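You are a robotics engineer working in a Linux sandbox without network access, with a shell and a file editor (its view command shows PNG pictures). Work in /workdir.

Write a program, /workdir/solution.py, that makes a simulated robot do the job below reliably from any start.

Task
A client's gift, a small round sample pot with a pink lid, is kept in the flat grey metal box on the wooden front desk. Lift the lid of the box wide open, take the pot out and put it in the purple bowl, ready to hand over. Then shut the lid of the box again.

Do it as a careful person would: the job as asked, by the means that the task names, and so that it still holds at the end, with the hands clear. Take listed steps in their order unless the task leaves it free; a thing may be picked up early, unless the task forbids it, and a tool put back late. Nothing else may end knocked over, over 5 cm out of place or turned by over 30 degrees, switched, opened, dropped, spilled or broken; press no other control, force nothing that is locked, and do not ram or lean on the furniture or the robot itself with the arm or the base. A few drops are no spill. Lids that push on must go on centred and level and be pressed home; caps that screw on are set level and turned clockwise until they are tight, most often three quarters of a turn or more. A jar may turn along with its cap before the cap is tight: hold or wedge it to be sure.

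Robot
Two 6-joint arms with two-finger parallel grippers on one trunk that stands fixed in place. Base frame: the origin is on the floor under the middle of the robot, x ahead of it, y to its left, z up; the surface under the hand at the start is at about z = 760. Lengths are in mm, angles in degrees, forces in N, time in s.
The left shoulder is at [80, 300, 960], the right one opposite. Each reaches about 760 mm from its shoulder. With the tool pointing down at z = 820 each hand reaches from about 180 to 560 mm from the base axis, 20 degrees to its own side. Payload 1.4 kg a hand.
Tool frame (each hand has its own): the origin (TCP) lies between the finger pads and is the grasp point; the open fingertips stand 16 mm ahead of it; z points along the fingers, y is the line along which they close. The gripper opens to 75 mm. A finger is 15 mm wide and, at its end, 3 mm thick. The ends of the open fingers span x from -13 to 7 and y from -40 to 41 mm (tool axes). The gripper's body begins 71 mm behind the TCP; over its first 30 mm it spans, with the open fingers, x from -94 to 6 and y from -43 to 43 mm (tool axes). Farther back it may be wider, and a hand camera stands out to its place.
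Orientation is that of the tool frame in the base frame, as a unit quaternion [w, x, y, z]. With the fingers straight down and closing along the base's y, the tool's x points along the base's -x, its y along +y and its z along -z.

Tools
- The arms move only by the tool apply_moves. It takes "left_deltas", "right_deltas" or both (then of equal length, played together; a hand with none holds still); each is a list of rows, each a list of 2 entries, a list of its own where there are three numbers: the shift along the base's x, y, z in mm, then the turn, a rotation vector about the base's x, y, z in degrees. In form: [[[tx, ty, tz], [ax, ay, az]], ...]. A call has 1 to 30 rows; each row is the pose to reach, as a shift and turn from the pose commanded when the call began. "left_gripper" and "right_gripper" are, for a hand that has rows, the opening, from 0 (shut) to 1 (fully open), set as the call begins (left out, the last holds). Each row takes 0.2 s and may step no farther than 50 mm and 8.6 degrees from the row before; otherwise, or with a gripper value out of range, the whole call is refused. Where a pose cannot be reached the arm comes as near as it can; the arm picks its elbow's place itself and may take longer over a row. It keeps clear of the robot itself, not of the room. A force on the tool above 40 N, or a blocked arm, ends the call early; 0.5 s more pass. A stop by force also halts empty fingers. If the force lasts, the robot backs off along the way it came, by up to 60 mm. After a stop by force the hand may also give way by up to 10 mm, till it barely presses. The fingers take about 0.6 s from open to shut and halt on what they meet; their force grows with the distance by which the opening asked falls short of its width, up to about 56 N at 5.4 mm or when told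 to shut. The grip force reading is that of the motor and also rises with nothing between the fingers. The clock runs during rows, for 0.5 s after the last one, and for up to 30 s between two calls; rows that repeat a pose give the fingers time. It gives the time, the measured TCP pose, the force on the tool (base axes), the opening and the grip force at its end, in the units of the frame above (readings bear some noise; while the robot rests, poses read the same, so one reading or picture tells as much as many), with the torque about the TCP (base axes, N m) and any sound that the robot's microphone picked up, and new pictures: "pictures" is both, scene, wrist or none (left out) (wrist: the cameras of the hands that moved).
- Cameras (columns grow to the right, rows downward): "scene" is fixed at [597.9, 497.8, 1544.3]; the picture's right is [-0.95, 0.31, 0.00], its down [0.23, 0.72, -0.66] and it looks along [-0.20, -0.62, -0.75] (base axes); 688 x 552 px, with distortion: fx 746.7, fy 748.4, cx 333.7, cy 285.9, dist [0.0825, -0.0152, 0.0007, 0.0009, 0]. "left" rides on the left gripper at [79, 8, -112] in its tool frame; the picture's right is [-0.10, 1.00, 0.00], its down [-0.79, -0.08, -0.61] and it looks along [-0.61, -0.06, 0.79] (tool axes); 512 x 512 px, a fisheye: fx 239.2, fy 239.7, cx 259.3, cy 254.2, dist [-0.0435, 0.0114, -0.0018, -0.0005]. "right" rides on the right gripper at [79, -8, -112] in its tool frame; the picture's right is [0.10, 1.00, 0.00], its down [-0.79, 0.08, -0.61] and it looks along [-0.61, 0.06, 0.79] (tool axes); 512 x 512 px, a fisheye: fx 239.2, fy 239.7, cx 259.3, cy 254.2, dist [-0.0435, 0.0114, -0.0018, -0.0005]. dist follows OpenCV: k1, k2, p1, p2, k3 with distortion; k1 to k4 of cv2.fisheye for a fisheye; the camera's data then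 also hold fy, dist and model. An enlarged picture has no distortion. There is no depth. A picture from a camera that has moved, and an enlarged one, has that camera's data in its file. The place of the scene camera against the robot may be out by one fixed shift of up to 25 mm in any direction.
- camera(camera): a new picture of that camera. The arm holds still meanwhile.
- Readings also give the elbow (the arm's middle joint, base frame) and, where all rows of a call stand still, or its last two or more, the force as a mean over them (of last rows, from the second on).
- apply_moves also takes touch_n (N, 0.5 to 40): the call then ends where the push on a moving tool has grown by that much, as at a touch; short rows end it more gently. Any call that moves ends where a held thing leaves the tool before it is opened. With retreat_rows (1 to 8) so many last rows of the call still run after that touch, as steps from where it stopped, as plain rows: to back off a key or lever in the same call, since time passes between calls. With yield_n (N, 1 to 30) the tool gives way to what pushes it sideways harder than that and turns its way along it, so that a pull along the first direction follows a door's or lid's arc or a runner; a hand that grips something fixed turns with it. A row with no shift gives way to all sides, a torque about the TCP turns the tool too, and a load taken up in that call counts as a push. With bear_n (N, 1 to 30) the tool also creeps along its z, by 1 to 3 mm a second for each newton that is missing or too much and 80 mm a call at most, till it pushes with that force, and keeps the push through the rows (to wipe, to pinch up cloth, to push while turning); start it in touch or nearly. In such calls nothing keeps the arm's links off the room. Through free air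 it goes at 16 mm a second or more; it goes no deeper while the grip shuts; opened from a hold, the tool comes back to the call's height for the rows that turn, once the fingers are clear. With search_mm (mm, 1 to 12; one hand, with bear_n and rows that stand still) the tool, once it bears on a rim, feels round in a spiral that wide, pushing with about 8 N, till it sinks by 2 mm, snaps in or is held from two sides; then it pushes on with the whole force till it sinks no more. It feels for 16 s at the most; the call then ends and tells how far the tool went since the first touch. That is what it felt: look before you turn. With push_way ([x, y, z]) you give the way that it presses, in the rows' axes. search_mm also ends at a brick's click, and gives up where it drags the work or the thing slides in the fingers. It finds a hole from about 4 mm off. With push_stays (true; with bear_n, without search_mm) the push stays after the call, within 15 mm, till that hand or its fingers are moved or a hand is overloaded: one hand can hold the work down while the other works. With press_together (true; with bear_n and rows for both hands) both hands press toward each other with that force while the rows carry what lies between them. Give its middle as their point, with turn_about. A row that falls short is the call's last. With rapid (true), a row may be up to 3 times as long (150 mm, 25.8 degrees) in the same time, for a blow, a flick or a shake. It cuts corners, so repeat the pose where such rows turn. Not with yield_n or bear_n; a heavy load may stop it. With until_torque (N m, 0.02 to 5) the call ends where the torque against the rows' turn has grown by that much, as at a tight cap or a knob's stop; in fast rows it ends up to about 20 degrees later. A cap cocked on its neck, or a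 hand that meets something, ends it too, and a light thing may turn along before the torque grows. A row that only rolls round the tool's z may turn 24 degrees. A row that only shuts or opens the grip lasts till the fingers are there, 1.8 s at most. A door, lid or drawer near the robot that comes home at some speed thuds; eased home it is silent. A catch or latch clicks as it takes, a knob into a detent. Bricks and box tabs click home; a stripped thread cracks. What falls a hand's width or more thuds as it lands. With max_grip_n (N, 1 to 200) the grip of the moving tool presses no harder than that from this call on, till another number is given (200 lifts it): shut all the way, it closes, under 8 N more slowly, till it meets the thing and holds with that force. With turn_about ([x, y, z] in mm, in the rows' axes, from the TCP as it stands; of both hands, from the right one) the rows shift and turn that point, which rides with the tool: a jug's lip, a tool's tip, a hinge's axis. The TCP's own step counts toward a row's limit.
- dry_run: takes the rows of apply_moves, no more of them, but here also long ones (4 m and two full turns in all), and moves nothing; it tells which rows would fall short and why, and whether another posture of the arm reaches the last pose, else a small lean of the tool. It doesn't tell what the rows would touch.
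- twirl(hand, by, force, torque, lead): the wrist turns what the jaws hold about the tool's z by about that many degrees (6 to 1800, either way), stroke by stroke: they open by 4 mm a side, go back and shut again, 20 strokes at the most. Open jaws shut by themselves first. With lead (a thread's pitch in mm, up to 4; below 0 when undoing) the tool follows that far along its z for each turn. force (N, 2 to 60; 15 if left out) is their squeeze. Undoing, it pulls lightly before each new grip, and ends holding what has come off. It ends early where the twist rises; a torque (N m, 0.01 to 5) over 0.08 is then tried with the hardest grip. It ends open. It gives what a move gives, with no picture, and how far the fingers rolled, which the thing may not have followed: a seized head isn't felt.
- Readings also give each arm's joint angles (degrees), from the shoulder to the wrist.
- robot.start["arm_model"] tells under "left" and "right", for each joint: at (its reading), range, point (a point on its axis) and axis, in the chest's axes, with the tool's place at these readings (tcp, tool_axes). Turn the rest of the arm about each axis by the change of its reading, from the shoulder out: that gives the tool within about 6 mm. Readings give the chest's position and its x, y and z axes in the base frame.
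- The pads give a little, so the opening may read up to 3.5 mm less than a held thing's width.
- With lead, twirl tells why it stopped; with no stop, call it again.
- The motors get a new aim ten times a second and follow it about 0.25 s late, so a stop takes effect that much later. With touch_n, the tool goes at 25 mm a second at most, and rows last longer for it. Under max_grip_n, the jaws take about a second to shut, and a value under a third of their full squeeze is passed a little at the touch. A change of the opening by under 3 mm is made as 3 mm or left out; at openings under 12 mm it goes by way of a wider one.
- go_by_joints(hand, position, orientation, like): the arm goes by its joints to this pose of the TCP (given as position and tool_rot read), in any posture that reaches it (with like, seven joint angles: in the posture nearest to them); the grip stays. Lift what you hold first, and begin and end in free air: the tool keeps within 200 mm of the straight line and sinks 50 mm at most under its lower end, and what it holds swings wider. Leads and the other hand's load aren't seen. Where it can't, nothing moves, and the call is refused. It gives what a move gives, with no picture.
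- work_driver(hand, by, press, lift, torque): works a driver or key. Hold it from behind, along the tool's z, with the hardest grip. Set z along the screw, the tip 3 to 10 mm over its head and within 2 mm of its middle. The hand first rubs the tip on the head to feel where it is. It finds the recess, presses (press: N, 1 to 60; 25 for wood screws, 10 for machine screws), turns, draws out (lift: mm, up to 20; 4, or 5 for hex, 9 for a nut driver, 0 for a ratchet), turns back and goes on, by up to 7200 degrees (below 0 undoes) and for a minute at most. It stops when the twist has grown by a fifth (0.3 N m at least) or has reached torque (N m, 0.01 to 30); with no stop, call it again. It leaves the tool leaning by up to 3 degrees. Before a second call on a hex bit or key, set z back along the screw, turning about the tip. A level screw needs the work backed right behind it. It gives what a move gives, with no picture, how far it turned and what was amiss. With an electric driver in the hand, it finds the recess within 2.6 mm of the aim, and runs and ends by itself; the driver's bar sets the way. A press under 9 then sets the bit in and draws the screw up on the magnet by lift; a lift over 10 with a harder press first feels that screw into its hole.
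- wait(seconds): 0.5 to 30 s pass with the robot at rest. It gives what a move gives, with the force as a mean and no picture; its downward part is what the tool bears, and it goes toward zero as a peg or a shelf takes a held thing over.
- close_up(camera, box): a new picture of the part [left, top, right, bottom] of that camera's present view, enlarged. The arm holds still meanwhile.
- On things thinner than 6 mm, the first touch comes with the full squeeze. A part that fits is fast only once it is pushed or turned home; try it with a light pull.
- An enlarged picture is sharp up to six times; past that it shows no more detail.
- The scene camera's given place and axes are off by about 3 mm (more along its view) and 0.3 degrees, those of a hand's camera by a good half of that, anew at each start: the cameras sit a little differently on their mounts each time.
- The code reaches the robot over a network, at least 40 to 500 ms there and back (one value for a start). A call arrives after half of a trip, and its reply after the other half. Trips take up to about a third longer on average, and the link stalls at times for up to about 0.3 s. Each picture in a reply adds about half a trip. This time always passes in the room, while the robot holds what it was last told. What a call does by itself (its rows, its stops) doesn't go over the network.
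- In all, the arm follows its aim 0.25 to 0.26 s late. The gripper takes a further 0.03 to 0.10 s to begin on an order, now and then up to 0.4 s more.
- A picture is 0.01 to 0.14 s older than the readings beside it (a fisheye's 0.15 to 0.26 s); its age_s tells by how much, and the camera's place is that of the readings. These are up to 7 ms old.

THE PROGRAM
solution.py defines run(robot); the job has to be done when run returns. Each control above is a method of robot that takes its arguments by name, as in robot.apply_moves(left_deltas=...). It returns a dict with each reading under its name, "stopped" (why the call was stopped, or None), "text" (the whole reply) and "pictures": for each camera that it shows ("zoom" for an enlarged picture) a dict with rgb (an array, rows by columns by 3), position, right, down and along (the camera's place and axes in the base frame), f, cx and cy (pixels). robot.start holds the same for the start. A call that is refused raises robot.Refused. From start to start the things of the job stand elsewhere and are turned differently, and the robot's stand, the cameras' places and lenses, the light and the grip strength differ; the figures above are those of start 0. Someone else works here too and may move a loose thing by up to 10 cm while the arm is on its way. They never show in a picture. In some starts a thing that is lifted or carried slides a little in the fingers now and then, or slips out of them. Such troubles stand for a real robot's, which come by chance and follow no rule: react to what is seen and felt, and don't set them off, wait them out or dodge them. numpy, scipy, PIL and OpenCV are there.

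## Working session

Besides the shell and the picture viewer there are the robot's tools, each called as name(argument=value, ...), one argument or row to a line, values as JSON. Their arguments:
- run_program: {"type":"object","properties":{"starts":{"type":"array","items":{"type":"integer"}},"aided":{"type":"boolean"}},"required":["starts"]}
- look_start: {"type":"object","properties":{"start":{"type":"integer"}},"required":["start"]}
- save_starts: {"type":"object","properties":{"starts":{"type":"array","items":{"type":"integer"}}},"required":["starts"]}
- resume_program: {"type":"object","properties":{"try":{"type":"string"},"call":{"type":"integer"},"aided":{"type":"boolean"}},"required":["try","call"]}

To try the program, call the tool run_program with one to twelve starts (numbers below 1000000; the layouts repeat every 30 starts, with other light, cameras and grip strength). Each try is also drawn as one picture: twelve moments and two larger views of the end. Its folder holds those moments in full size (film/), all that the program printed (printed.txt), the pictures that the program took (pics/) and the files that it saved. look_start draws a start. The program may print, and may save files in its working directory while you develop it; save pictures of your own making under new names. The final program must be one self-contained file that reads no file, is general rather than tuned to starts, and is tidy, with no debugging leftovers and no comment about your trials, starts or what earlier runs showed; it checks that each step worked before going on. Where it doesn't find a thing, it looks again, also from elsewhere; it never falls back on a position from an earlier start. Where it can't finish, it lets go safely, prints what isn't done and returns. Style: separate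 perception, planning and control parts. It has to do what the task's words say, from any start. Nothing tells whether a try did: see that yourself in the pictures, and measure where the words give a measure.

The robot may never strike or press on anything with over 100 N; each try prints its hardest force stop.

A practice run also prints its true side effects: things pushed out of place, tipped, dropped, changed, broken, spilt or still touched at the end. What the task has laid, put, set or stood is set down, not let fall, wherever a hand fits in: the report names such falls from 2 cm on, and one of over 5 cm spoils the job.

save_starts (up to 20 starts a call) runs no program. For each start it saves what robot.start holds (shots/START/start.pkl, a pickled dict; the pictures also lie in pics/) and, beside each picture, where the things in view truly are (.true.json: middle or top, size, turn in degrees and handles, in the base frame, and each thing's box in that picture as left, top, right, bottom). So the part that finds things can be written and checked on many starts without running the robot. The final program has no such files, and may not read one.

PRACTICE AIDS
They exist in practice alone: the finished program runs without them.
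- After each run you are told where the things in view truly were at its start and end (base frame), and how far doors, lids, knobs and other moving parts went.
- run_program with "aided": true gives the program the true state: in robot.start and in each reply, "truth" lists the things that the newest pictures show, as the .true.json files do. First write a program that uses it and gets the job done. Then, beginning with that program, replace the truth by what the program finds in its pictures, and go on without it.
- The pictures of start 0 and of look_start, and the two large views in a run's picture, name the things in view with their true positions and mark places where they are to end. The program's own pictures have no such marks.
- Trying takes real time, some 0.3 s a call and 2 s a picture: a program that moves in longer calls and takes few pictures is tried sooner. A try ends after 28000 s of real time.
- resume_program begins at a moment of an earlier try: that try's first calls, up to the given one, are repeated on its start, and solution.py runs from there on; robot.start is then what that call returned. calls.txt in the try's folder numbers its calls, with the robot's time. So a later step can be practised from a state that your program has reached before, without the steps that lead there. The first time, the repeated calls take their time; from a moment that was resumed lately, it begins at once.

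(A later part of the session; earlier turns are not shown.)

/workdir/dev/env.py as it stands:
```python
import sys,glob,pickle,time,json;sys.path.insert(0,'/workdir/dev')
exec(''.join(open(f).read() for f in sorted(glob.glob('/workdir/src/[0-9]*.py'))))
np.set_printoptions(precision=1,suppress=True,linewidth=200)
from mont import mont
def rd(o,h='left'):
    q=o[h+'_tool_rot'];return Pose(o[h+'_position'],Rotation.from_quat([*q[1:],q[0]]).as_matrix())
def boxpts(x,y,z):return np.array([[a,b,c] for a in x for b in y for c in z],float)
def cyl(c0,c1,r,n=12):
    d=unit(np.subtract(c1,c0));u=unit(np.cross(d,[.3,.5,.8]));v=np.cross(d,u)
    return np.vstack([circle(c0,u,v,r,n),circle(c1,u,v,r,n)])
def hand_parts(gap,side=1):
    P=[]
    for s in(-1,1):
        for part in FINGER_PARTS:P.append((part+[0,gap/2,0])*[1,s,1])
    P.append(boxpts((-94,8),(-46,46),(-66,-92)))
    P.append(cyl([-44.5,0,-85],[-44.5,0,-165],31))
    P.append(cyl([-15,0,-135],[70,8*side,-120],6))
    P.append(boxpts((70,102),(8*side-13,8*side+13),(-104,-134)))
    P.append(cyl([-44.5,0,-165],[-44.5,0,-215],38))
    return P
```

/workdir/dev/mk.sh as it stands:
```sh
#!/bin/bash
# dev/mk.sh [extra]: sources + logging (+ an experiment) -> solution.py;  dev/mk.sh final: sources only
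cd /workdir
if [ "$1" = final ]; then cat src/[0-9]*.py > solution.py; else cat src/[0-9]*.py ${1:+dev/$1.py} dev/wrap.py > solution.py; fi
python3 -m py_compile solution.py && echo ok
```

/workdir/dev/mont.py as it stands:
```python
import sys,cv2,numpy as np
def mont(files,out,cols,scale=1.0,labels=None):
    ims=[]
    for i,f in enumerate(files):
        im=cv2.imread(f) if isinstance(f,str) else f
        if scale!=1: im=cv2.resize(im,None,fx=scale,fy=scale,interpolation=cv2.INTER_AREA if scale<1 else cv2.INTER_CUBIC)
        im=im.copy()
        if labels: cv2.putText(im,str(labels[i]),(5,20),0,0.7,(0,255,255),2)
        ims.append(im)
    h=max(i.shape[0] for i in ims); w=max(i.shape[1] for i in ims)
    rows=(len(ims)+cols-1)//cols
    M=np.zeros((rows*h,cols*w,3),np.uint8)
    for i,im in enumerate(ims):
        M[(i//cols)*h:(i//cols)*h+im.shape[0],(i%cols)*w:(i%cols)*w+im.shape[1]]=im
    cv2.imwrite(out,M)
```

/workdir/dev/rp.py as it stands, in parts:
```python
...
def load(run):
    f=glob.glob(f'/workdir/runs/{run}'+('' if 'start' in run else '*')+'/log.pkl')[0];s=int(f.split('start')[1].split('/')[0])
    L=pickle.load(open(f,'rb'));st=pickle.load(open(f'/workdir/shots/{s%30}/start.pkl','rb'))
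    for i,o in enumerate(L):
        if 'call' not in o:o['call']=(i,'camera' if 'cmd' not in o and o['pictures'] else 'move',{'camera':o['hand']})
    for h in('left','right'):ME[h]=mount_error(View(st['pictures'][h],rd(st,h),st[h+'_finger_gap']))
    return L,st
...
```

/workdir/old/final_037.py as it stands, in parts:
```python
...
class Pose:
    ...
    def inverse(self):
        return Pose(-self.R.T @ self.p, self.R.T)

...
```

View /workdir/dev/m1.png

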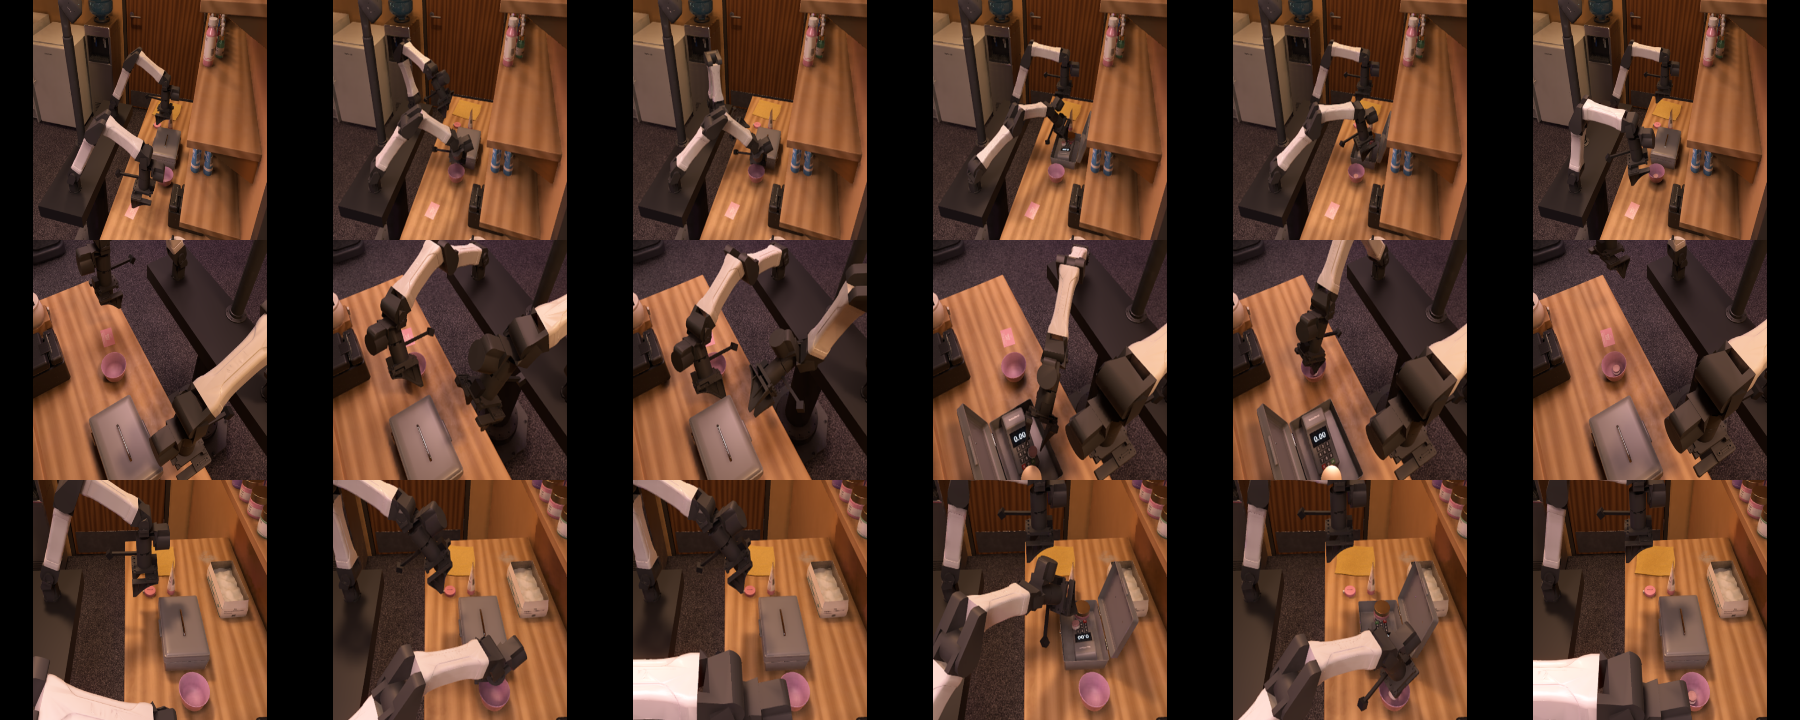

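run_program(
  starts=[22,23,26],
  aided=true,
)

```text
start 22: the program ran to its end; ended at 253 s after 187 calls; force stops 0; side effects: none; picture: runs/038_start22/film.png
truly, at the start (base frame, mm): cash box lid middle [478.0, 121.0, 836.0], turned to -0.0 degrees (shut 0.0, open 105.0); mask bowl middle [415.0, -159.0, 788.0], turned -73.0 degrees; tube of hand cream middle [470.0, 350.0, 825.0], turned -100.0 degrees; gift card middle [370.0, -310.0, 760.0], turned -100.0 degrees; body tape measure middle [366.0, 350.0, 768.0], turned -180.0 degrees; receipt printer feed button middle [599.0, -325.0, 891.0], slid to -0.0 (shut 0.0, open 2.0); cash box middle [480.0, 121.0, 786.0], turned -90.0 degrees; card reader middle [484.0, 88.0, 804.0], turned 180.0 degrees; dust cloth middle [412.0, 548.0, 763.0], its own corners [[322.0, 660.0, 763.0], [299.0, 464.0, 764.0], [496.0, 440.0, 764.0], [519.0, 636.0, 764.0]], 100% lying open; receipt printer middle [670.0, -280.0, 824.0], turned -90.0 degrees; receipt printer paper lid middle [695.0, -280.0, 879.0], turned to -0.0 degrees (shut 0.0, open 95.0); aroma diffuser power switch middle [575.0, -546.0, 786.0], turned to -7.0 degrees (shut -7.0, open 7.0); tissue box middle [720.0, 320.0, 796.0], turned -88.0 degrees; aroma diffuser lid middle [653.0, -520.0, 879.0], turned to -0.0 degrees (shut 0.0, open 100.0); aroma diffuser middle [646.0, -520.0, 815.0], turned -90.0 degrees; jar of sugar scrub middle [697.0, 186.0, 1185.0], turned -78.0 degrees
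truly, at the end (base frame, mm): cash box lid middle [478.0, 125.0, 836.0], turned to -0.0 degrees (shut 0.0, open 105.0); sample pot of cream middle [411.0, -161.0, 773.0], turned 159.0 degrees; mask bowl middle [415.0, -159.0, 788.0], turned -73.0 degrees; tube of hand cream middle [470.0, 350.0, 825.0], turned -100.0 degrees; body tape measure middle [366.0, 350.0, 768.0], turned -180.0 degrees; gift card middle [370.0, -310.0, 760.0], turned -100.0 degrees; receipt printer feed button middle [599.0, -325.0, 891.0], slid to -0.0 (shut 0.0, open 2.0); cash box middle [480.0, 125.0, 786.0], turned -91.0 degrees; dust cloth middle [412.0, 548.0, 763.0], its own corners [[322.0, 660.0, 763.0], [299.0, 464.0, 764.0], [496.0, 440.0, 764.0], [519.0, 636.0, 764.0]], 100% lying open; receipt printer paper lid middle [695.0, -280.0, 879.0], turned to -0.0 degrees (shut 0.0, open 95.0); receipt printer middle [670.0, -280.0, 824.0], turned -90.0 degrees; jar of night cream middle [696.0, 348.0, 1185.0], turned -75.0 degrees; jar of sugar scrub middle [698.0, 267.0, 1185.0], turned -74.0 degrees; aroma diffuser lid middle [653.0, -520.0, 879.0], turned to -0.0 degrees (shut 0.0, open 100.0); tube of foot balm middle [683.0, -339.0, 1225.0], turned -85.0 degrees; aroma diffuser power switch middle [575.0, -546.0, 786.0], turned to -7.0 degrees (shut -7.0, open 7.0)
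truly, parts that move: cash box lid turns from 0 (shut) to 105 (open) degrees: -0 at the start, -0 to 105 on the way, -0 at the end; receipt printer feed button slides from 0 (shut) to 2 (open) mm: -0 at the start, -0 to -0 on the way, -0 at the end; receipt printer paper lid turns from 0 (shut) to 95 (open) degrees: -0 at the start, -0 to -0 on the way, -0 at the end; aroma diffuser power switch turns from -7 (shut) to 7 (open) degrees: -7 at the start, -7 to -7 on the way, -7 at the end; aroma diffuser lid turns from 0 (shut) to 100 (open) degrees: -0 at the start, -0 to -0 on the way, -0 at the end; front desk right top drawer slides from 0 (shut) to 343 (open) mm: 0 at the start, 0 to 0 on the way, 0 at the end; front desk left top drawer slides from 0 (shut) to 343 (open) mm: 0 at the start, 0 to 0 on the way, 0 at the end; card reader five key slides from 0 (shut) to 2 (open) mm: -0 at the start, -0 to -0 on the way, -0 at the end

start 23: the program ran to its end; ended at 273 s after 189 calls; force stops 0; side effects: none; picture: runs/038_start23/film.png
truly, at the start (base frame, mm): cash box lid middle [578.0, 171.0, 836.0], turned to -0.0 degrees (shut 0.0, open 105.0); mask bowl middle [589.0, -41.0, 788.0], turned -160.0 degrees; gift card middle [470.0, -260.0, 760.0], turned -100.0 degrees; body tape measure middle [466.0, 400.0, 768.0], turned -180.0 degrees; tube of hand cream middle [570.0, 400.0, 825.0], turned -100.0 degrees; cash box middle [580.0, 171.0, 786.0], turned -90.0 degrees; card reader middle [584.0, 138.0, 804.0], turned 180.0 degrees; receipt printer feed button middle [699.0, -275.0, 891.0], slid to -0.0 (shut 0.0, open 2.0); front desk right top drawer middle [540.0, -400.0, 621.0], slid to 0.0 (shut 0.0, open 343.0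); dust cloth middle [512.0, 598.0, 763.0], its own corners [[422.0, 710.0, 763.0], [399.0, 514.0, 764.0], [596.0, 490.0, 764.0], [619.0, 686.0, 764.0]], 100% lying open; aroma diffuser power switch middle [675.0, -496.0, 786.0], turned to -7.0 degrees (shut -7.0, open 7.0); receipt printer middle [770.0, -230.0, 824.0], turned -90.0 degrees; front desk left top drawer middle [540.0, 540.0, 621.0], slid to 0.0 (shut 0.0, open 343.0); aroma diffuser lid middle [753.0, -470.0, 879.0], turned to -0.0 degrees (shut 0.0, open 100.0); aroma diffuser middle [746.0, -470.0, 815.0], turned -90.0 degrees; receipt printer paper lid middle [795.0, -230.0, 879.0], turned to -0.0 degrees (shut 0.0, open 95.0)
truly, at the end (base frame, mm): cash box lid middle [579.0, 175.0, 836.0], turned to -0.0 degrees (shut 0.0, open 105.0); sample pot of cream middle [588.0, -42.0, 773.0], turned 163.0 degrees; mask bowl middle [589.0, -41.0, 788.0], turned -160.0 degrees; gift card middle [470.0, -260.0, 760.0], turned -100.0 degrees; body tape measure middle [466.0, 400.0, 768.0], turned -180.0 degrees; tube of hand cream middle [570.0, 400.0, 825.0], turned -100.0 degrees; cash box middle [581.0, 175.0, 786.0], turned -91.0 degrees; dust cloth middle [512.0, 598.0, 763.0], its own corners [[422.0, 710.0, 763.0], [399.0, 514.0, 764.0], [596.0, 490.0, 764.0], [619.0, 686.0, 764.0]], 100% lying open; aroma diffuser power switch middle [675.0, -496.0, 786.0], turned to -7.0 degrees (shut -7.0, open 7.0); front desk right top drawer middle [540.0, -400.0, 621.0], slid to 0.0 (shut 0.0, open 343.0); aroma diffuser lid middle [753.0, -470.0, 879.0], turned to -0.0 degrees (shut 0.0, open 100.0); receipt printer middle [770.0, -230.0, 824.0], turned -90.0 degrees; receipt printer paper lid middle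 [795.0, -230.0, 879.0], turned to -0.0 degrees (shut 0.0, open 95.0)
truly, parts that move: cash box lid turns from 0 (shut) to 105 (open) degrees: -0 at the start, -0 to 105 on the way, -0 at the end; receipt printer feed button slides from 0 (shut) to 2 (open) mm: -0 at the start, -0 to -0 on the way, -0 at the end; front desk right top drawer slides from 0 (shut) to 343 (open) mm: 0 at the start, 0 to 0 on the way, 0 at the end; aroma diffuser power switch turns from -7 (shut) to 7 (open) degrees: -7 at the start, -7 to -7 on the way, -7 at the end; front desk left top drawer slides from 0 (shut) to 343 (open) mm: 0 at the start, 0 to 0 on the way, 0 at the end; aroma diffuser lid turns from 0 (shut) to 100 (open) degrees: -0 at the start, -0 to -0 on the way, -0 at the end; receipt printer paper lid turns from 0 (shut) to 95 (open) degrees: -0 at the start, -0 to -0 on the way, -0 at the end; card reader five key slides from 0 (shut) to 2 (open) mm: -0 at the start, -0 to -0 on the way, -0 at the end

start 26: the program ran to its end; ended at 351 s after 234 calls; force stops 0; side effects: none; picture: runs/038_start26/film.png
truly, at the start (base frame, mm): cash box lid middle [578.0, 171.0, 836.0], turned to -0.0 degrees (shut 0.0, open 105.0); mask bowl middle [505.0, -93.0, 788.0], turned -76.0 degrees; gift card middle [470.0, -260.0, 760.0], turned -100.0 degrees; body tape measure middle [466.0, 400.0, 768.0], turned -180.0 degrees; tube of hand cream middle [570.0, 400.0, 825.0], turned -100.0 degrees; cash box middle [580.0, 171.0, 786.0], turned -90.0 degrees; card reader middle [584.0, 138.0, 804.0], turned 180.0 degrees; receipt printer feed button middle [699.0, -275.0, 891.0], slid to -0.0 (shut 0.0, open 2.0); front desk right top drawer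 middle [540.0, -400.0, 621.0], slid to 0.0 (shut 0.0, open 343.0); dust cloth middle [512.0, 598.0, 763.0], its own corners [[422.0, 710.0, 763.0], [399.0, 514.0, 764.0], [596.0, 490.0, 764.0], [619.0, 686.0, 764.0]], 100% lying open; aroma diffuser power switch middle [675.0, -496.0, 786.0], turned to -7.0 degrees (shut -7.0, open 7.0); front desk left top drawer middle [540.0, 540.0, 621.0], slid to 0.0 (shut 0.0, open 343.0); receipt printer middle [770.0, -230.0, 824.0], turned -90.0 degrees; aroma diffuser lid middle [753.0, -470.0, 879.0], turned to -0.0 degrees (shut 0.0, open 100.0); aroma diffuser middle [746.0, -470.0, 815.0], turned -90.0 degrees; receipt printer paper lid middle [795.0, -230.0, 879.0], turned to -0.0 degrees (shut 0.0, open 95.0)
truly, at the end (base frame, mm): cash box lid middle [579.0, 173.0, 836.0], turned to -0.0 degrees (shut 0.0, open 105.0); sample pot of cream middle [492.0, -97.0, 773.0], turned 160.0 degrees; mask bowl middle [505.0, -93.0, 788.0], turned -76.0 degrees; body tape measure middle [466.0, 400.0, 768.0], turned -180.0 degrees; gift card middle [470.0, -260.0, 760.0], turned -100.0 degrees; tube of hand cream middle [570.0, 400.0, 825.0], turned -100.0 degrees; cash box middle [581.0, 173.0, 786.0], turned -90.0 degrees; receipt printer feed button middle [699.0, -275.0, 891.0], slid to -0.0 (shut 0.0, open 2.0); dust cloth middle [512.0, 598.0, 763.0], its own corners [[422.0, 710.0, 763.0], [399.0, 514.0, 764.0], [596.0, 490.0, 764.0], [619.0, 686.0, 764.0]], 100% lying open; aroma diffuser power switch middle [675.0, -496.0, 786.0], turned to -7.0 degrees (shut -7.0, open 7.0); front desk right top drawer middle [540.0, -400.0, 621.0], slid to 0.0 (shut 0.0, open 343.0); aroma diffuser lid middle [753.0, -470.0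, 879.0], turned to -0.0 degrees (shut 0.0, open 100.0); jar of sugar scrub middle [798.0, 317.0, 1185.0], turned -74.0 degrees; receipt printer middle [770.0, -230.0, 824.0], turned -90.0 degrees
truly, parts that move: cash box lid turns from 0 (shut) to 105 (open) degrees: -0 at the start, -0 to 105 on the way, -0 at the end; receipt printer feed button slides from 0 (shut) to 2 (open) mm: -0 at the start, -0 to -0 on the way, -0 at the end; front desk right top drawer slides from 0 (shut) to 343 (open) mm: 0 at the start, 0 to 0 on the way, 0 at the end; aroma diffuser power switch turns from -7 (shut) to 7 (open) degrees: -7 at the start, -7 to -7 on the way, -7 at the end; front desk left top drawer slides from 0 (shut) to 343 (open) mm: 0 at the start, 0 to 0 on the way, 0 at the end; aroma diffuser lid turns from 0 (shut) to 100 (open) degrees: -0 at the start, -0 to -0 on the way, -0 at the end; receipt printer paper lid turns from 0 (shut) to 95 (open) degrees: -0 at the start, -0 to -0 on the way, -0 at the end; card reader enter key slides from 0 (shut) to 2 (open) mm: -0 at the start, -0 to -0 on the way, -0 at the end
Trouble: the fingers missed the pot
```

```bash
cd /workdir; cp old/final_037.py /tmp/final_037.py; sed -n '/pot_in_box t=/,/pot_is_in_bowl/p' runs/038_start22/dev.txt | grep -v "  look" | sed 's/ bowl \[[^]]*\]//; s/\.0\([],]\)/\1/g; s/piv \[[^]]*\] //' | cut -c1-120; cd dev; python3 - <<'EOF'
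from env import *
L=pickle.load(open('/workdir/runs/038_start22/log.pkl','rb'))
for r in L:
    if r['tag'] in('pick','place','set_down') and r['right_finger_gap']<40:
        t=[x for x in r.get('truth',[]) if x['name']=='sample pot of cream']
        T=rd(r,'right')
        print(r['call'][:2],r['tag'],r['clock'],r['right_finger_gap'],r['right_gripper_force'],T.inverse()(t[0]['centre']) if t else None,t[0]['tilt'] if t else '')
import cv2
a=[cv2.imread(f'/workdir/runs/037_start22/pics/{n}.png') for n in('134_zoom','139_right','140_zoom','160_right','161_zoom')]
cv2.imwrite('m1.png',np.hstack([cv2.resize(i,(360,360)) for i in a]))
EOF
```

```text
  98 pot_in_box t=130 lid 105.0 off [-1.9  0.3 -0.1] pot [460, 148, 804] tilt 15 gaps 74.9 0.0
 103   fit_bowl [ 4.5  2.4 -0.2] [-0.1  0.  10. ] share 0.46 cpu 0.8
 109   follow_pot [-0.4 -0.8  1.7] [-1.1  2.6  9.6] share 0.85 cpu 0.5
 111   nudge [  2.  20. -16.  10.   6.   5.] [  3.  19. -16.   9.   9.   9.] [ -1.1  -0.2 -11.2]
 114   follow_pot [-0.6 -0.5  1.7] [-1.1  2.6  9.6] share 0.86 cpu 0.5
 115   nudge [ 0. 17.  0.  0.  0.  0.] [-0. 15. -5.  2. -1.  2.] [ -1.6  -1.5 -13.4]
 116   nudge [ 0. 10.  0.  0.  0.  0.] [-0. 16. -7.  8.  0.  0.] [ -2.2  -3.4 -14. ]
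 117   nudge [0. 2. 0. 0. 0. 0.] [ 0. -1.  6. -6.  0. -2.] [ 0.   0.1 -1.3]
 118   nudge [0. 1. 0. 0. 0. 0.] [ 1. -1.  2. -1.  0.  1.] [-0.7  0.3 -0.2]
 119   nudge [0. 1. 0. 0. 0. 0.] [ 0.  1.  1. -1. -0.  0.] [-0.5 -0.  -1.6]
 119   grip 0 elbow 46 axes z [ 4.9  2.8 -8.3] tip-pot [-2.5  2.7  8.9]
 121   nudge [ -0. -47.  -0.  -0.  -0.  -0.] [ -0. -19. -16.  12.  -0.   0.] [ 4.1  5.3 27.1]
 121 pick t=164 lid 105.0 off [ 0.4  2.4 -0. ] pot [463, 153, 830] tilt 14 gaps 74.9 29.5
 125   fit_bowl [ 1.1 -1.6 -0.8] [ 0.1  0.  10. ] share 0.44 cpu 0.8
 128   nudge [-1. 17.  3. -5.  0. -2.] [ -2.  19.   9. -12.  -2.  -1.] [ -5.1  -3.1 -15. ]
 129   nudge [ 0. 21.  0.  0.  0.  0.] [-0. 16.  4. -4.  1. -0.] [ -4.9  -2.6 -11.5]
 130   nudge [ 0. 11.  0.  0.  0.  0.] [ 0. 12. -1.  3. -1. -1.] [-4.  -1.1 -7.5]
 131   nudge [0. 5. 0. 0. 0. 0.] [1. 6. 1. 0. 2. 1.] [-2.5 -1.  -4.4]
 131   grip 43.0 elbow 121 axes z [ 3.8  1.6 -9.1] tip-pot [ 3.4 -1.   4.9]
 133   nudge [ -0. -52.  -0.  -0.  -0.  -0.] [  2. -38.  -0.   1.   1.   1.] [ 9.9  5.5 25. ]
 134 set_down t=182 lid 105.0 off [ 0.4  2.4 -0. ] pot [411, -161, 773] tilt 0 gaps 74.9 42.6
 134 place t=182 lid 105.0 off [ 0.4  2.4 -0. ] pot [411, -161, 773] tilt 0 gaps 74.9 42.6
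 137   fit_bowl [ 0.5 -0.7  1.2] [ 0.1 -0.  10. ] share 0.34 cpu 0.8
 138   fit_pot [ 2.4  0.4 -1.3] [ 0.1  0.1 10. ] share 0.98 cpu 0.4
 138 pot_is_in_bowl t=184 lid 105.0 off [ 0.4  2.4 -0. ] pot [411, -161, 773] tilt 0 gaps 74.9 74.6
(120, 'apply_moves') pick 162.5 29.5 10.9 [ 1.7  5.1 16.3] 15
(121, 'apply_moves') pick 164.5 29.5 10.6 [ 2.1  5.1 15.8] 14
(122, 'apply_moves') place 165.5 29.5 11.2 [ 1.3  5.9 16. ] 14
(123, 'apply_moves') place 168.8 29.5 11.1 [ 1.4  2.7 15. ] 12
(124, 'wait') place 169.9 29.5 11.1 [ 1.1  2.9 15.6] 12
(125, 'camera') place 169.9 29.5 11.1 [ 1.1  2.9 15.6] 12
(126, 'apply_moves') set_down 171.8 29.5 11.7 [ 1.8  2.9 15. ] 12
(127, 'apply_moves') set_down 173.2 29.5 11.0 [ 1.   2.4 14.3] 7
(128, 'apply_moves') set_down 174.3 29.5 11.4 [ 1.   2.3 14.6] 8
(129, 'apply_moves') set_down 175.3 29.5 10.9 [ 0.8  2.8 14.5] 10
(130, 'apply_moves') set_down 176.2 29.5 11.4 [ 1.   2.9 15.1] 11
(131, 'apply_moves') set_down 177.0 29.5 11.2 [ 0.4  2.7 15.1] 12
```

View /workdir/dev/m1.png

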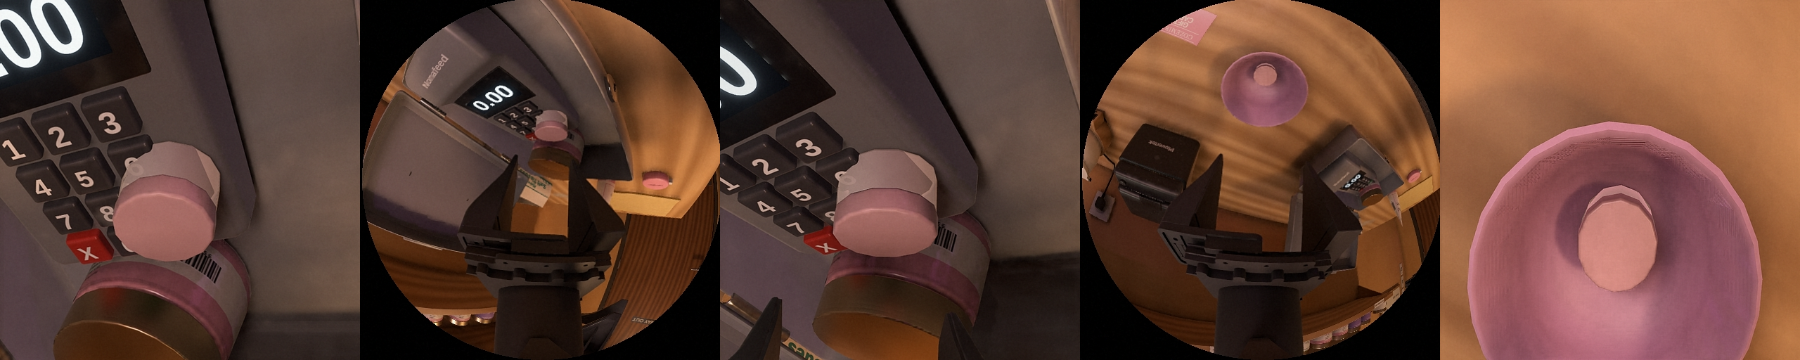

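```bash
cd /workdir && cat > dev/probe.py <<'EOF'
import numpy as np
from scipy.spatial.transform import Rotation
def run(robot):
    s=robot.start
    print('START',s.get('stopped'),s.get('heard'),s['clock'],s['right_position'],s['right_finger_gap'],s['right_gripper_force'])
    print(s['text'][:260].replace('\n',' | '))
    r=robot.camera(camera='right')
    robot.close_up(camera='right',box=[176,180,336,340])
    w,x,y,z=s['right_tool_rot'];R=Rotation.from_quat([x,y,z,w]).as_matrix()
    for t in r.get('truth',[]):
        if 'sample pot' in t['name']:print(t['centre'],t['tilt'],np.round(R.T@(np.array(t['centre'])-s['right_position']),1))
EOF
cp dev/probe.py solution.py
```

```text
(no output)
```

resume_program(
  try="037_start22",
  call=123,
  aided=true,
)

```text
start 22: the program ran to its end; ended at 165 s after 2 calls; force stops 0; side effects: sample pot is still touched; picture: runs/039_start22/film.png
truly, at the start (base frame, mm): cash box lid middle [478.0, 121.0, 836.0], turned to -0.0 degrees (shut 0.0, open 105.0); mask bowl middle [415.0, -159.0, 788.0], turned -73.0 degrees; tube of hand cream middle [470.0, 350.0, 825.0], turned -100.0 degrees; gift card middle [370.0, -310.0, 760.0], turned -100.0 degrees; body tape measure middle [366.0, 350.0, 768.0], turned -180.0 degrees; receipt printer feed button middle [599.0, -325.0, 891.0], slid to -0.0 (shut 0.0, open 2.0); cash box middle [480.0, 121.0, 786.0], turned -90.0 degrees; card reader middle [484.0, 88.0, 804.0], turned 180.0 degrees; dust cloth middle [412.0, 548.0, 763.0], its own corners [[322.0, 660.0, 763.0], [299.0, 464.0, 764.0], [496.0, 440.0, 764.0], [519.0, 636.0, 764.0]], 100% lying open; receipt printer middle [670.0, -280.0, 824.0], turned -90.0 degrees; receipt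 printer paper lid middle [695.0, -280.0, 879.0], turned to -0.0 degrees (shut 0.0, open 95.0); aroma diffuser power switch middle [575.0, -546.0, 786.0], turned to -7.0 degrees (shut -7.0, open 7.0); tissue box middle [720.0, 320.0, 796.0], turned -88.0 degrees; aroma diffuser lid middle [653.0, -520.0, 879.0], turned to -0.0 degrees (shut 0.0, open 100.0); aroma diffuser middle [646.0, -520.0, 815.0], turned -90.0 degrees; jar of sugar scrub middle [697.0, 186.0, 1185.0], turned -78.0 degrees
truly, at the end (base frame, mm): cash box lid middle [610.0, 123.0, 894.0], turned to 105.0 degrees (shut 0.0, open 105.0); sample pot of cream middle [462.0, 149.0, 843.0], turned -174.0 degrees; mask bowl middle [415.0, -159.0, 788.0], turned -73.0 degrees; card reader five key middle [484.0, 134.0, 802.0], slid to -0.0 (shut 0.0, open 2.0); card reader enter key middle [469.0, 166.0, 793.0], slid to -0.0 (shut 0.0, open 2.0); card reader cancel key middle [502.0, 165.0, 797.0], slid to -0.0 (shut 0.0, open 2.0); lid of the jar of sugar scrub middle [496.0, 210.0, 813.0], turned -173.0 degrees; cash box middle [480.0, 125.0, 786.0], turned -91.0 degrees; card reader middle [483.0, 92.0, 799.0], turned 178.0 degrees; jar of sugar scrub middle [496.0, 209.0, 790.0], turned -173.0 degrees; tube of hand cream middle [470.0, 350.0, 825.0], turned -100.0 degrees; body tape measure middle [366.0, 350.0, 768.0], turned -180.0 degrees; dust cloth middle [412.0, 548.0, 763.0], its own corners [[322.0, 660.0, 763.0], [299.0, 464.0, 764.0], [496.0, 440.0, 764.0], [519.0, 636.0, 764.0]], 100% lying open; tissue box middle [720.0, 320.0, 796.0], turned -88.0 degrees; jar of night cream middle [696.0, 348.0, 1185.0], turned -75.0 degrees; jar of sugar scrub middle [698.0, 267.0, 1185.0], turned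 -74.0 degrees
truly, parts that move: cash box lid turns from 0 (shut) to 105 (open) degrees: -0 at the start, -0 to 105 on the way, 105 at the end; receipt printer feed button slides from 0 (shut) to 2 (open) mm: -0 at the start, -0 to -0 on the way, -0 at the end; receipt printer paper lid turns from 0 (shut) to 95 (open) degrees: -0 at the start, -0 to -0 on the way, -0 at the end; aroma diffuser power switch turns from -7 (shut) to 7 (open) degrees: -7 at the start, -7 to -7 on the way, -7 at the end; aroma diffuser lid turns from 0 (shut) to 100 (open) degrees: -0 at the start, -0 to -0 on the way, -0 at the end; card reader five key slides from 0 (shut) to 2 (open) mm: -0 at the start, -0 to -0 on the way, -0 at the end; card reader enter key slides from 0 (shut) to 2 (open) mm: -0 at the start, -0 to -0 on the way, -0 at the end; card reader cancel key slides from 0 (shut) to 2 (open) mm: -0 at the start, -0 to -0 on the way, -0 at the end
START None None 164.6 [460.3, 139.9, 858.9] 29.5 11.2
clock: 164.6 | left_position: [379.0, 326.7, 1001.8] | left_tool_rot: [0.003, -0.005, 1.0, -0.017] | left_wrist_force: [-2.3, -0.8, -1.7] | left_wrist_torque: [0.03, -0.01, 0.01] | left_finger_gap: 74.9 | left_gripper_force: 0.0 | left_joint angles: [-5.2, 20.8, 0.0, 74.8, 
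[462.0, 149.0, 843.0] 14 [ 1.   8.  16.5]
```

resume_program(
  try="037_start22",
  call=124,
  aided=true,
)

```text
start 22: the program ran to its end; ended at 168 s after 2 calls; force stops 0; side effects: sample pot is still touched; picture: runs/040_start22/film.png
truly, at the start (base frame, mm): cash box lid middle [478.0, 121.0, 836.0], turned to -0.0 degrees (shut 0.0, open 105.0); mask bowl middle [415.0, -159.0, 788.0], turned -73.0 degrees; tube of hand cream middle [470.0, 350.0, 825.0], turned -100.0 degrees; gift card middle [370.0, -310.0, 760.0], turned -100.0 degrees; body tape measure middle [366.0, 350.0, 768.0], turned -180.0 degrees; receipt printer feed button middle [599.0, -325.0, 891.0], slid to -0.0 (shut 0.0, open 2.0); cash box middle [480.0, 121.0, 786.0], turned -90.0 degrees; card reader middle [484.0, 88.0, 804.0], turned 180.0 degrees; dust cloth middle [412.0, 548.0, 763.0], its own corners [[322.0, 660.0, 763.0], [299.0, 464.0, 764.0], [496.0, 440.0, 764.0], [519.0, 636.0, 764.0]], 100% lying open; receipt printer middle [670.0, -280.0, 824.0], turned -90.0 degrees; receipt printer paper lid middle [695.0, -280.0, 879.0], turned to -0.0 degrees (shut 0.0, open 95.0); aroma diffuser power switch middle [575.0, -546.0, 786.0], turned to -7.0 degrees (shut -7.0, open 7.0); tissue box middle [720.0, 320.0, 796.0], turned -88.0 degrees; aroma diffuser lid middle [653.0, -520.0, 879.0], turned to -0.0 degrees (shut 0.0, open 100.0); aroma diffuser middle [646.0, -520.0, 815.0], turned -90.0 degrees; jar of sugar scrub middle [697.0, 186.0, 1185.0], turned -78.0 degrees
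truly, at the end (base frame, mm): cash box lid middle [610.0, 123.0, 894.0], turned to 105.0 degrees (shut 0.0, open 105.0); sample pot of cream middle [418.0, -154.0, 852.0], turned 158.0 degrees; mask bowl middle [415.0, -159.0, 788.0], turned -73.0 degrees; gift card middle [370.0, -310.0, 760.0], turned -100.0 degrees; tube of hand cream middle [470.0, 350.0, 825.0], turned -100.0 degrees; body tape measure middle [366.0, 350.0, 768.0], turned -180.0 degrees; lid of the jar of sugar scrub middle [496.0, 210.0, 813.0], turned -173.0 degrees; receipt printer feed button middle [599.0, -325.0, 891.0], slid to -0.0 (shut 0.0, open 2.0); card reader middle [483.0, 92.0, 799.0], turned 178.0 degrees; jar of sugar scrub middle [496.0, 209.0, 790.0], turned -173.0 degrees; card reader enter key middle [469.0, 166.0, 793.0], slid to -0.0 (shut 0.0, open 2.0); receipt printer middle [670.0, -280.0, 824.0], turned -90.0 degrees; card reader cancel key middle [502.0, 165.0, 797.0], slid to -0.0 (shut 0.0, open 2.0); card reader five key middle [484.0, 134.0, 802.0], slid to -0.0 (shut 0.0, open 2.0); cash box middle [480.0, 125.0, 786.0], turned -91.0 degrees; receipt printer paper lid middle [695.0, -280.0, 879.0], turned to -0.0 degrees (shut 0.0, open 95.0)
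truly, parts that move: cash box lid turns from 0 (shut) to 105 (open) degrees: -0 at the start, -0 to 105 on the way, 105 at the end; receipt printer feed button slides from 0 (shut) to 2 (open) mm: -0 at the start, -0 to -0 on the way, -0 at the end; receipt printer paper lid turns from 0 (shut) to 95 (open) degrees: -0 at the start, -0 to -0 on the way, -0 at the end; aroma diffuser power switch turns from -7 (shut) to 7 (open) degrees: -7 at the start, -7 to -7 on the way, -7 at the end; aroma diffuser lid turns from 0 (shut) to 100 (open) degrees: -0 at the start, -0 to -0 on the way, -0 at the end; card reader five key slides from 0 (shut) to 2 (open) mm: -0 at the start, -0 to -0 on the way, -0 at the end; card reader enter key slides from 0 (shut) to 2 (open) mm: -0 at the start, -0 to -0 on the way, -0 at the end; card reader cancel key slides from 0 (shut) to 2 (open) mm: -0 at the start, -0 to -0 on the way, -0 at the end
START None None 167.9 [415.1, -158.7, 868.0] 29.5 11.2
clock: 167.9 | left_position: [379.0, 326.7, 1001.8] | left_tool_rot: [0.003, -0.005, 1.0, -0.017] | left_wrist_force: [-2.2, -0.8, -1.6] | left_wrist_torque: [0.03, -0.01, 0.01] | left_finger_gap: 74.9 | left_gripper_force: 0.0 | left_joint angles: [-5.2, 20.8, 0.0, 74.8, 
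[419.0, -154.0, 852.0] 12 [ 1.4  2.7 16.9]
```

```bash
cd /workdir && dev/mk.sh final && cmp solution.py old/final_037.py && echo same
```

```text
ok
same
```

run_program(
  starts=[80,81,82,83,84,85,86,87,88,89,90,91],
)

```text
start 80: the program ran to its end; ended at 371 s after 247 calls; force stops 0; side effects: none; picture: runs/041_start80/film.png
truly, at the start (base frame, mm): cash box lid middle [478.0, 171.0, 836.0], turned to -0.0 degrees (shut 0.0, open 105.0); mask bowl middle [512.0, -46.0, 788.0], turned -11.0 degrees; gift card middle [370.0, -260.0, 760.0], turned -100.0 degrees; tube of hand cream middle [470.0, 400.0, 825.0], turned -100.0 degrees; body tape measure middle [366.0, 400.0, 768.0], turned -180.0 degrees; cash box middle [480.0, 171.0, 786.0], turned -90.0 degrees; receipt printer feed button middle [599.0, -275.0, 891.0], slid to -0.0 (shut 0.0, open 2.0); card reader middle [484.0, 138.0, 804.0], turned 180.0 degrees; aroma diffuser power switch middle [575.0, -496.0, 786.0], turned to -7.0 degrees (shut -7.0, open 7.0); receipt printer middle [670.0, -230.0, 824.0], turned -90.0 degrees; aroma diffuser lid middle [653.0, -470.0, 879.0], turned to -0.0 degrees (shut 0.0, open 100.0); receipt printer paper lid middle [695.0, -230.0, 879.0], turned to -0.0 degrees (shut 0.0, open 95.0); aroma diffuser middle [646.0, -470.0, 815.0], turned -90.0 degrees; dust cloth middle [412.0, 598.0, 763.0], its own corners [[322.0, 710.0, 763.0], [299.0, 514.0, 764.0], [496.0, 490.0, 764.0], [519.0, 686.0, 764.0]], 100% lying open; tissue box middle [720.0, 370.0, 796.0], turned -88.0 degrees; jar of sugar scrub middle [698.0, 317.0, 1185.0], turned -74.0 degrees
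truly, at the end (base frame, mm): cash box lid middle [479.0, 173.0, 836.0], turned to -0.0 degrees (shut 0.0, open 105.0); sample pot of cream middle [511.0, -46.0, 773.0], turned 161.0 degrees; mask bowl middle [512.0, -46.0, 788.0], turned -11.0 degrees; tube of hand cream middle [470.0, 400.0, 825.0], turned -100.0 degrees; receipt printer feed button middle [599.0, -275.0, 891.0], slid to -0.0 (shut 0.0, open 2.0); gift card middle [370.0, -260.0, 760.0], turned -100.0 degrees; body tape measure middle [366.0, 400.0, 768.0], turned -180.0 degrees; cash box middle [481.0, 173.0, 786.0], turned -90.0 degrees; card reader middle [484.0, 142.0, 799.0], turned 179.0 degrees; receipt printer paper lid middle [695.0, -230.0, 879.0], turned to -0.0 degrees (shut 0.0, open 95.0); aroma diffuser lid middle [653.0, -470.0, 879.0], turned to -0.0 degrees (shut 0.0, open 100.0); receipt printer middle [670.0, -230.0, 824.0], turned -90.0 degrees; aroma diffuser power switch middle [575.0, -496.0, 786.0], turned to -7.0 degrees (shut -7.0, open 7.0); dust cloth middle [412.0, 598.0, 763.0], its own corners [[322.0, 710.0, 763.0], [299.0, 514.0, 764.0], [496.0, 490.0, 764.0], [519.0, 686.0, 764.0]], 100% lying open; tube of foot balm middle [683.0, -289.0, 1225.0], turned -85.0 degrees; jar of sugar scrub middle [698.0, 317.0, 1185.0], turned -74.0 degrees
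truly, parts that move: cash box lid turns from 0 (shut) to 105 (open) degrees: -0 at the start, -0 to 105 on the way, -0 at the end; receipt printer feed button slides from 0 (shut) to 2 (open) mm: -0 at the start, -0 to -0 on the way, -0 at the end; aroma diffuser power switch turns from -7 (shut) to 7 (open) degrees: -7 at the start, -7 to -7 on the way, -7 at the end; aroma diffuser lid turns from 0 (shut) to 100 (open) degrees: -0 at the start, -0 to -0 on the way, -0 at the end; receipt printer paper lid turns from 0 (shut) to 95 (open) degrees: -0 at the start, -0 to -0 on the way, -0 at the end; front desk right second drawer slides from 0 (shut) to 343 (open) mm: 0 at the start, 0 to 0 on the way, 0 at the end; front desk right top drawer slides from 0 (shut) to 343 (open) mm: 0 at the start, 0 to 0 on the way, 0 at the end; front desk left top drawer slides from 0 (shut) to 343 (open) mm: 0 at the start, 0 to 0 on the way, 0 at the end
Trouble: a hand lost its hold at the catch

start 81: the program ran to its end; ended at 235 s after 190 calls; force stops 0; side effects: none; picture: runs/041_start81/film.png
truly, at the start (base frame, mm): cash box lid middle [478.0, 71.0, 836.0], turned to -0.0 degrees (shut 0.0, open 105.0); mask bowl middle [477.0, -273.0, 788.0], turned 73.0 degrees; tube of hand cream middle [470.0, 300.0, 825.0], turned -100.0 degrees; body tape measure middle [366.0, 300.0, 768.0], turned -180.0 degrees; gift card middle [370.0, -360.0, 760.0], turned -100.0 degrees; receipt printer feed button middle [599.0, -375.0, 891.0], slid to -0.0 (shut 0.0, open 2.0); dust cloth middle [412.0, 498.0, 763.0], its own corners [[322.0, 610.0, 763.0], [299.0, 414.0, 764.0], [496.0, 390.0, 764.0], [519.0, 586.0, 764.0]], 100% lying open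; cash box middle [480.0, 71.0, 786.0], turned -90.0 degrees; receipt printer middle [670.0, -330.0, 824.0], turned -90.0 degrees; receipt printer paper lid middle [695.0, -330.0, 879.0], turned to -0.0 degrees (shut 0.0, open 95.0); card reader middle [484.0, 38.0, 804.0], turned 180.0 degrees; tissue box middle [720.0, 270.0, 796.0], turned -88.0 degrees; aroma diffuser power switch middle [575.0, -596.0, 786.0], turned to -7.0 degrees (shut -7.0, open 7.0); aroma diffuser lid middle [653.0, -570.0, 879.0], turned to -0.0 degrees (shut 0.0, open 100.0); aroma diffuser middle [646.0, -570.0, 815.0], turned -90.0 degrees; jar of sugar scrub middle [698.0, 217.0, 1185.0], turned -74.0 degrees
truly, at the end (base frame, mm): cash box lid middle [478.0, 73.0, 836.0], turned to -0.0 degrees (shut 0.0, open 105.0); sample pot of cream middle [477.0, -275.0, 773.0], turned 144.0 degrees; mask bowl middle [477.0, -273.0, 788.0], turned 73.0 degrees; tube of hand cream middle [470.0, 300.0, 825.0], turned -100.0 degrees; body tape measure middle [366.0, 300.0, 768.0], turned -180.0 degrees; gift card middle [370.0, -360.0, 760.0], turned -100.0 degrees; receipt printer feed button middle [599.0, -375.0, 891.0], slid to -0.0 (shut 0.0, open 2.0); dust cloth middle [412.0, 498.0, 763.0], its own corners [[322.0, 610.0, 763.0], [299.0, 414.0, 764.0], [496.0, 390.0, 764.0], [519.0, 586.0, 764.0]], 100% lying open; receipt printer paper lid middle [695.0, -330.0, 879.0], turned to -0.0 degrees (shut 0.0, open 95.0); receipt printer middle [670.0, -330.0, 824.0], turned -90.0 degrees; jar of night cream middle [696.0, 298.0, 1185.0], turned -75.0 degrees; cash box middle [480.0, 73.0, 786.0], turned -91.0 degrees; jar of night cream middle [697.0, 378.0, 1185.0], turned -83.0 degrees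; lid of the jar of night cream middle [696.0, 298.0, 1208.0], turned -75.0 degrees; jar of sugar scrub middle [698.0, 217.0, 1185.0], turned -74.0 degrees; lid of the jar of night cream middle [697.0, 378.0, 1208.0], turned -83.0 degrees
truly, parts that move: cash box lid turns from 0 (shut) to 105 (open) degrees: -0 at the start, -0 to 105 on the way, -0 at the end; receipt printer feed button slides from 0 (shut) to 2 (open) mm: -0 at the start, -0 to -0 on the way, -0 at the end; receipt printer paper lid turns from 0 (shut) to 95 (open) degrees: -0 at the start, -0 to -0 on the way, -0 at the end; aroma diffuser power switch turns from -7 (shut) to 7 (open) degrees: -7 at the start, -7 to -7 on the way, -7 at the end; aroma diffuser lid turns from 0 (shut) to 100 (open) degrees: -0 at the start, -0 to -0 on the way, -0 at the end; front desk right top drawer slides from 0 (shut) to 343 (open) mm: 0 at the start, 0 to 0 on the way, 0 at the end; front desk left top drawer slides from 0 (shut) to 343 (open) mm: 0 at the start, 0 to 0 on the way, 0 at the end; card reader enter key slides from 0 (shut) to 2 (open) mm: -0 at the start, -0 to -0 on the way, -0 at the end

start 82: the program ran to its end; ended at 240 s after 177 calls; force stops 0; side effects: none; picture: runs/041_start82/film.png
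truly, at the start (base frame, mm): cash box lid middle [478.0, 121.0, 836.0], turned to -0.0 degrees (shut 0.0, open 105.0); mask bowl middle [415.0, -159.0, 788.0], turned -73.0 degrees; tube of hand cream middle [470.0, 350.0, 825.0], turned -100.0 degrees; gift card middle [370.0, -310.0, 760.0], turned -100.0 degrees; body tape measure middle [366.0, 350.0, 768.0], turned -180.0 degrees; receipt printer feed button middle [599.0, -325.0, 891.0], slid to -0.0 (shut 0.0, open 2.0); cash box middle [480.0, 121.0, 786.0], turned -90.0 degrees; card reader middle [484.0, 88.0, 804.0], turned 180.0 degrees; dust cloth middle [412.0, 548.0, 763.0], its own corners [[322.0, 660.0, 763.0], [299.0, 464.0, 764.0], [496.0, 440.0, 764.0], [519.0, 636.0, 764.0]], 100% lying open; receipt printer middle [670.0, -280.0, 824.0], turned -90.0 degrees; receipt printer paper lid middle [695.0, -280.0, 879.0], turned to -0.0 degrees (shut 0.0, open 95.0); aroma diffuser power switch middle [575.0, -546.0, 786.0], turned to -7.0 degrees (shut -7.0, open 7.0); aroma diffuser lid middle [653.0, -520.0, 879.0], turned to -0.0 degrees (shut 0.0, open 100.0); tissue box middle [720.0, 320.0, 796.0], turned -88.0 degrees; aroma diffuser middle [646.0, -520.0, 815.0], turned -90.0 degrees; jar of sugar scrub middle [697.0, 186.0, 1185.0], turned -78.0 degrees
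truly, at the end (base frame, mm): cash box lid middle [477.0, 128.0, 836.0], turned to -0.0 degrees (shut 0.0, open 105.0); sample pot of cream middle [412.0, -159.0, 773.0], turned 154.0 degrees; mask bowl middle [415.0, -159.0, 788.0], turned -73.0 degrees; tube of hand cream middle [470.0, 350.0, 825.0], turned -100.0 degrees; body tape measure middle [366.0, 350.0, 768.0], turned -180.0 degrees; gift card middle [370.0, -310.0, 760.0], turned -100.0 degrees; receipt printer feed button middle [599.0, -325.0, 891.0], slid to -0.0 (shut 0.0, open 2.0); cash box middle [479.0, 128.0, 786.0], turned -92.0 degrees; dust cloth middle [412.0, 548.0, 763.0], its own corners [[322.0, 660.0, 763.0], [299.0, 464.0, 764.0], [496.0, 440.0, 764.0], [519.0, 636.0, 764.0]], 100% lying open; receipt printer paper lid middle [695.0, -280.0, 879.0], turned to -0.0 degrees (shut 0.0, open 95.0); receipt printer middle [670.0, -280.0, 824.0], turned -90.0 degrees; jar of night cream middle [696.0, 348.0, 1185.0], turned -75.0 degrees; jar of sugar scrub middle [698.0, 267.0, 1185.0], turned -74.0 degrees; aroma diffuser lid middle [653.0, -520.0, 879.0], turned to -0.0 degrees (shut 0.0, open 100.0); tube of foot balm middle [683.0, -339.0, 1225.0], turned -85.0 degrees; lid of the jar of night cream middle [696.0, 348.0, 1208.0], turned -75.0 degrees
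truly, parts that move: cash box lid turns from 0 (shut) to 105 (open) degrees: -0 at the start, -0 to 105 on the way, -0 at the end; receipt printer feed button slides from 0 (shut) to 2 (open) mm: -0 at the start, -0 to -0 on the way, -0 at the end; receipt printer paper lid turns from 0 (shut) to 95 (open) degrees: -0 at the start, -0 to -0 on the way, -0 at the end; aroma diffuser power switch turns from -7 (shut) to 7 (open) degrees: -7 at the start, -7 to -7 on the way, -7 at the end; aroma diffuser lid turns from 0 (shut) to 100 (open) degrees: -0 at the start, -0 to -0 on the way, -0 at the end; front desk right top drawer slides from 0 (shut) to 343 (open) mm: 0 at the start, 0 to 0 on the way, 0 at the end; front desk left top drawer slides from 0 (shut) to 343 (open) mm: 0 at the start, 0 to 0 on the way, 0 at the end; card reader five key slides from 0 (shut) to 2 (open) mm: -0 at the start, -0 to -0 on the way, -0 at the end

start 83: the program ran to its end; ended at 388 s after 276 calls; force stops 0; side effects: none; picture: runs/041_start83/film.png
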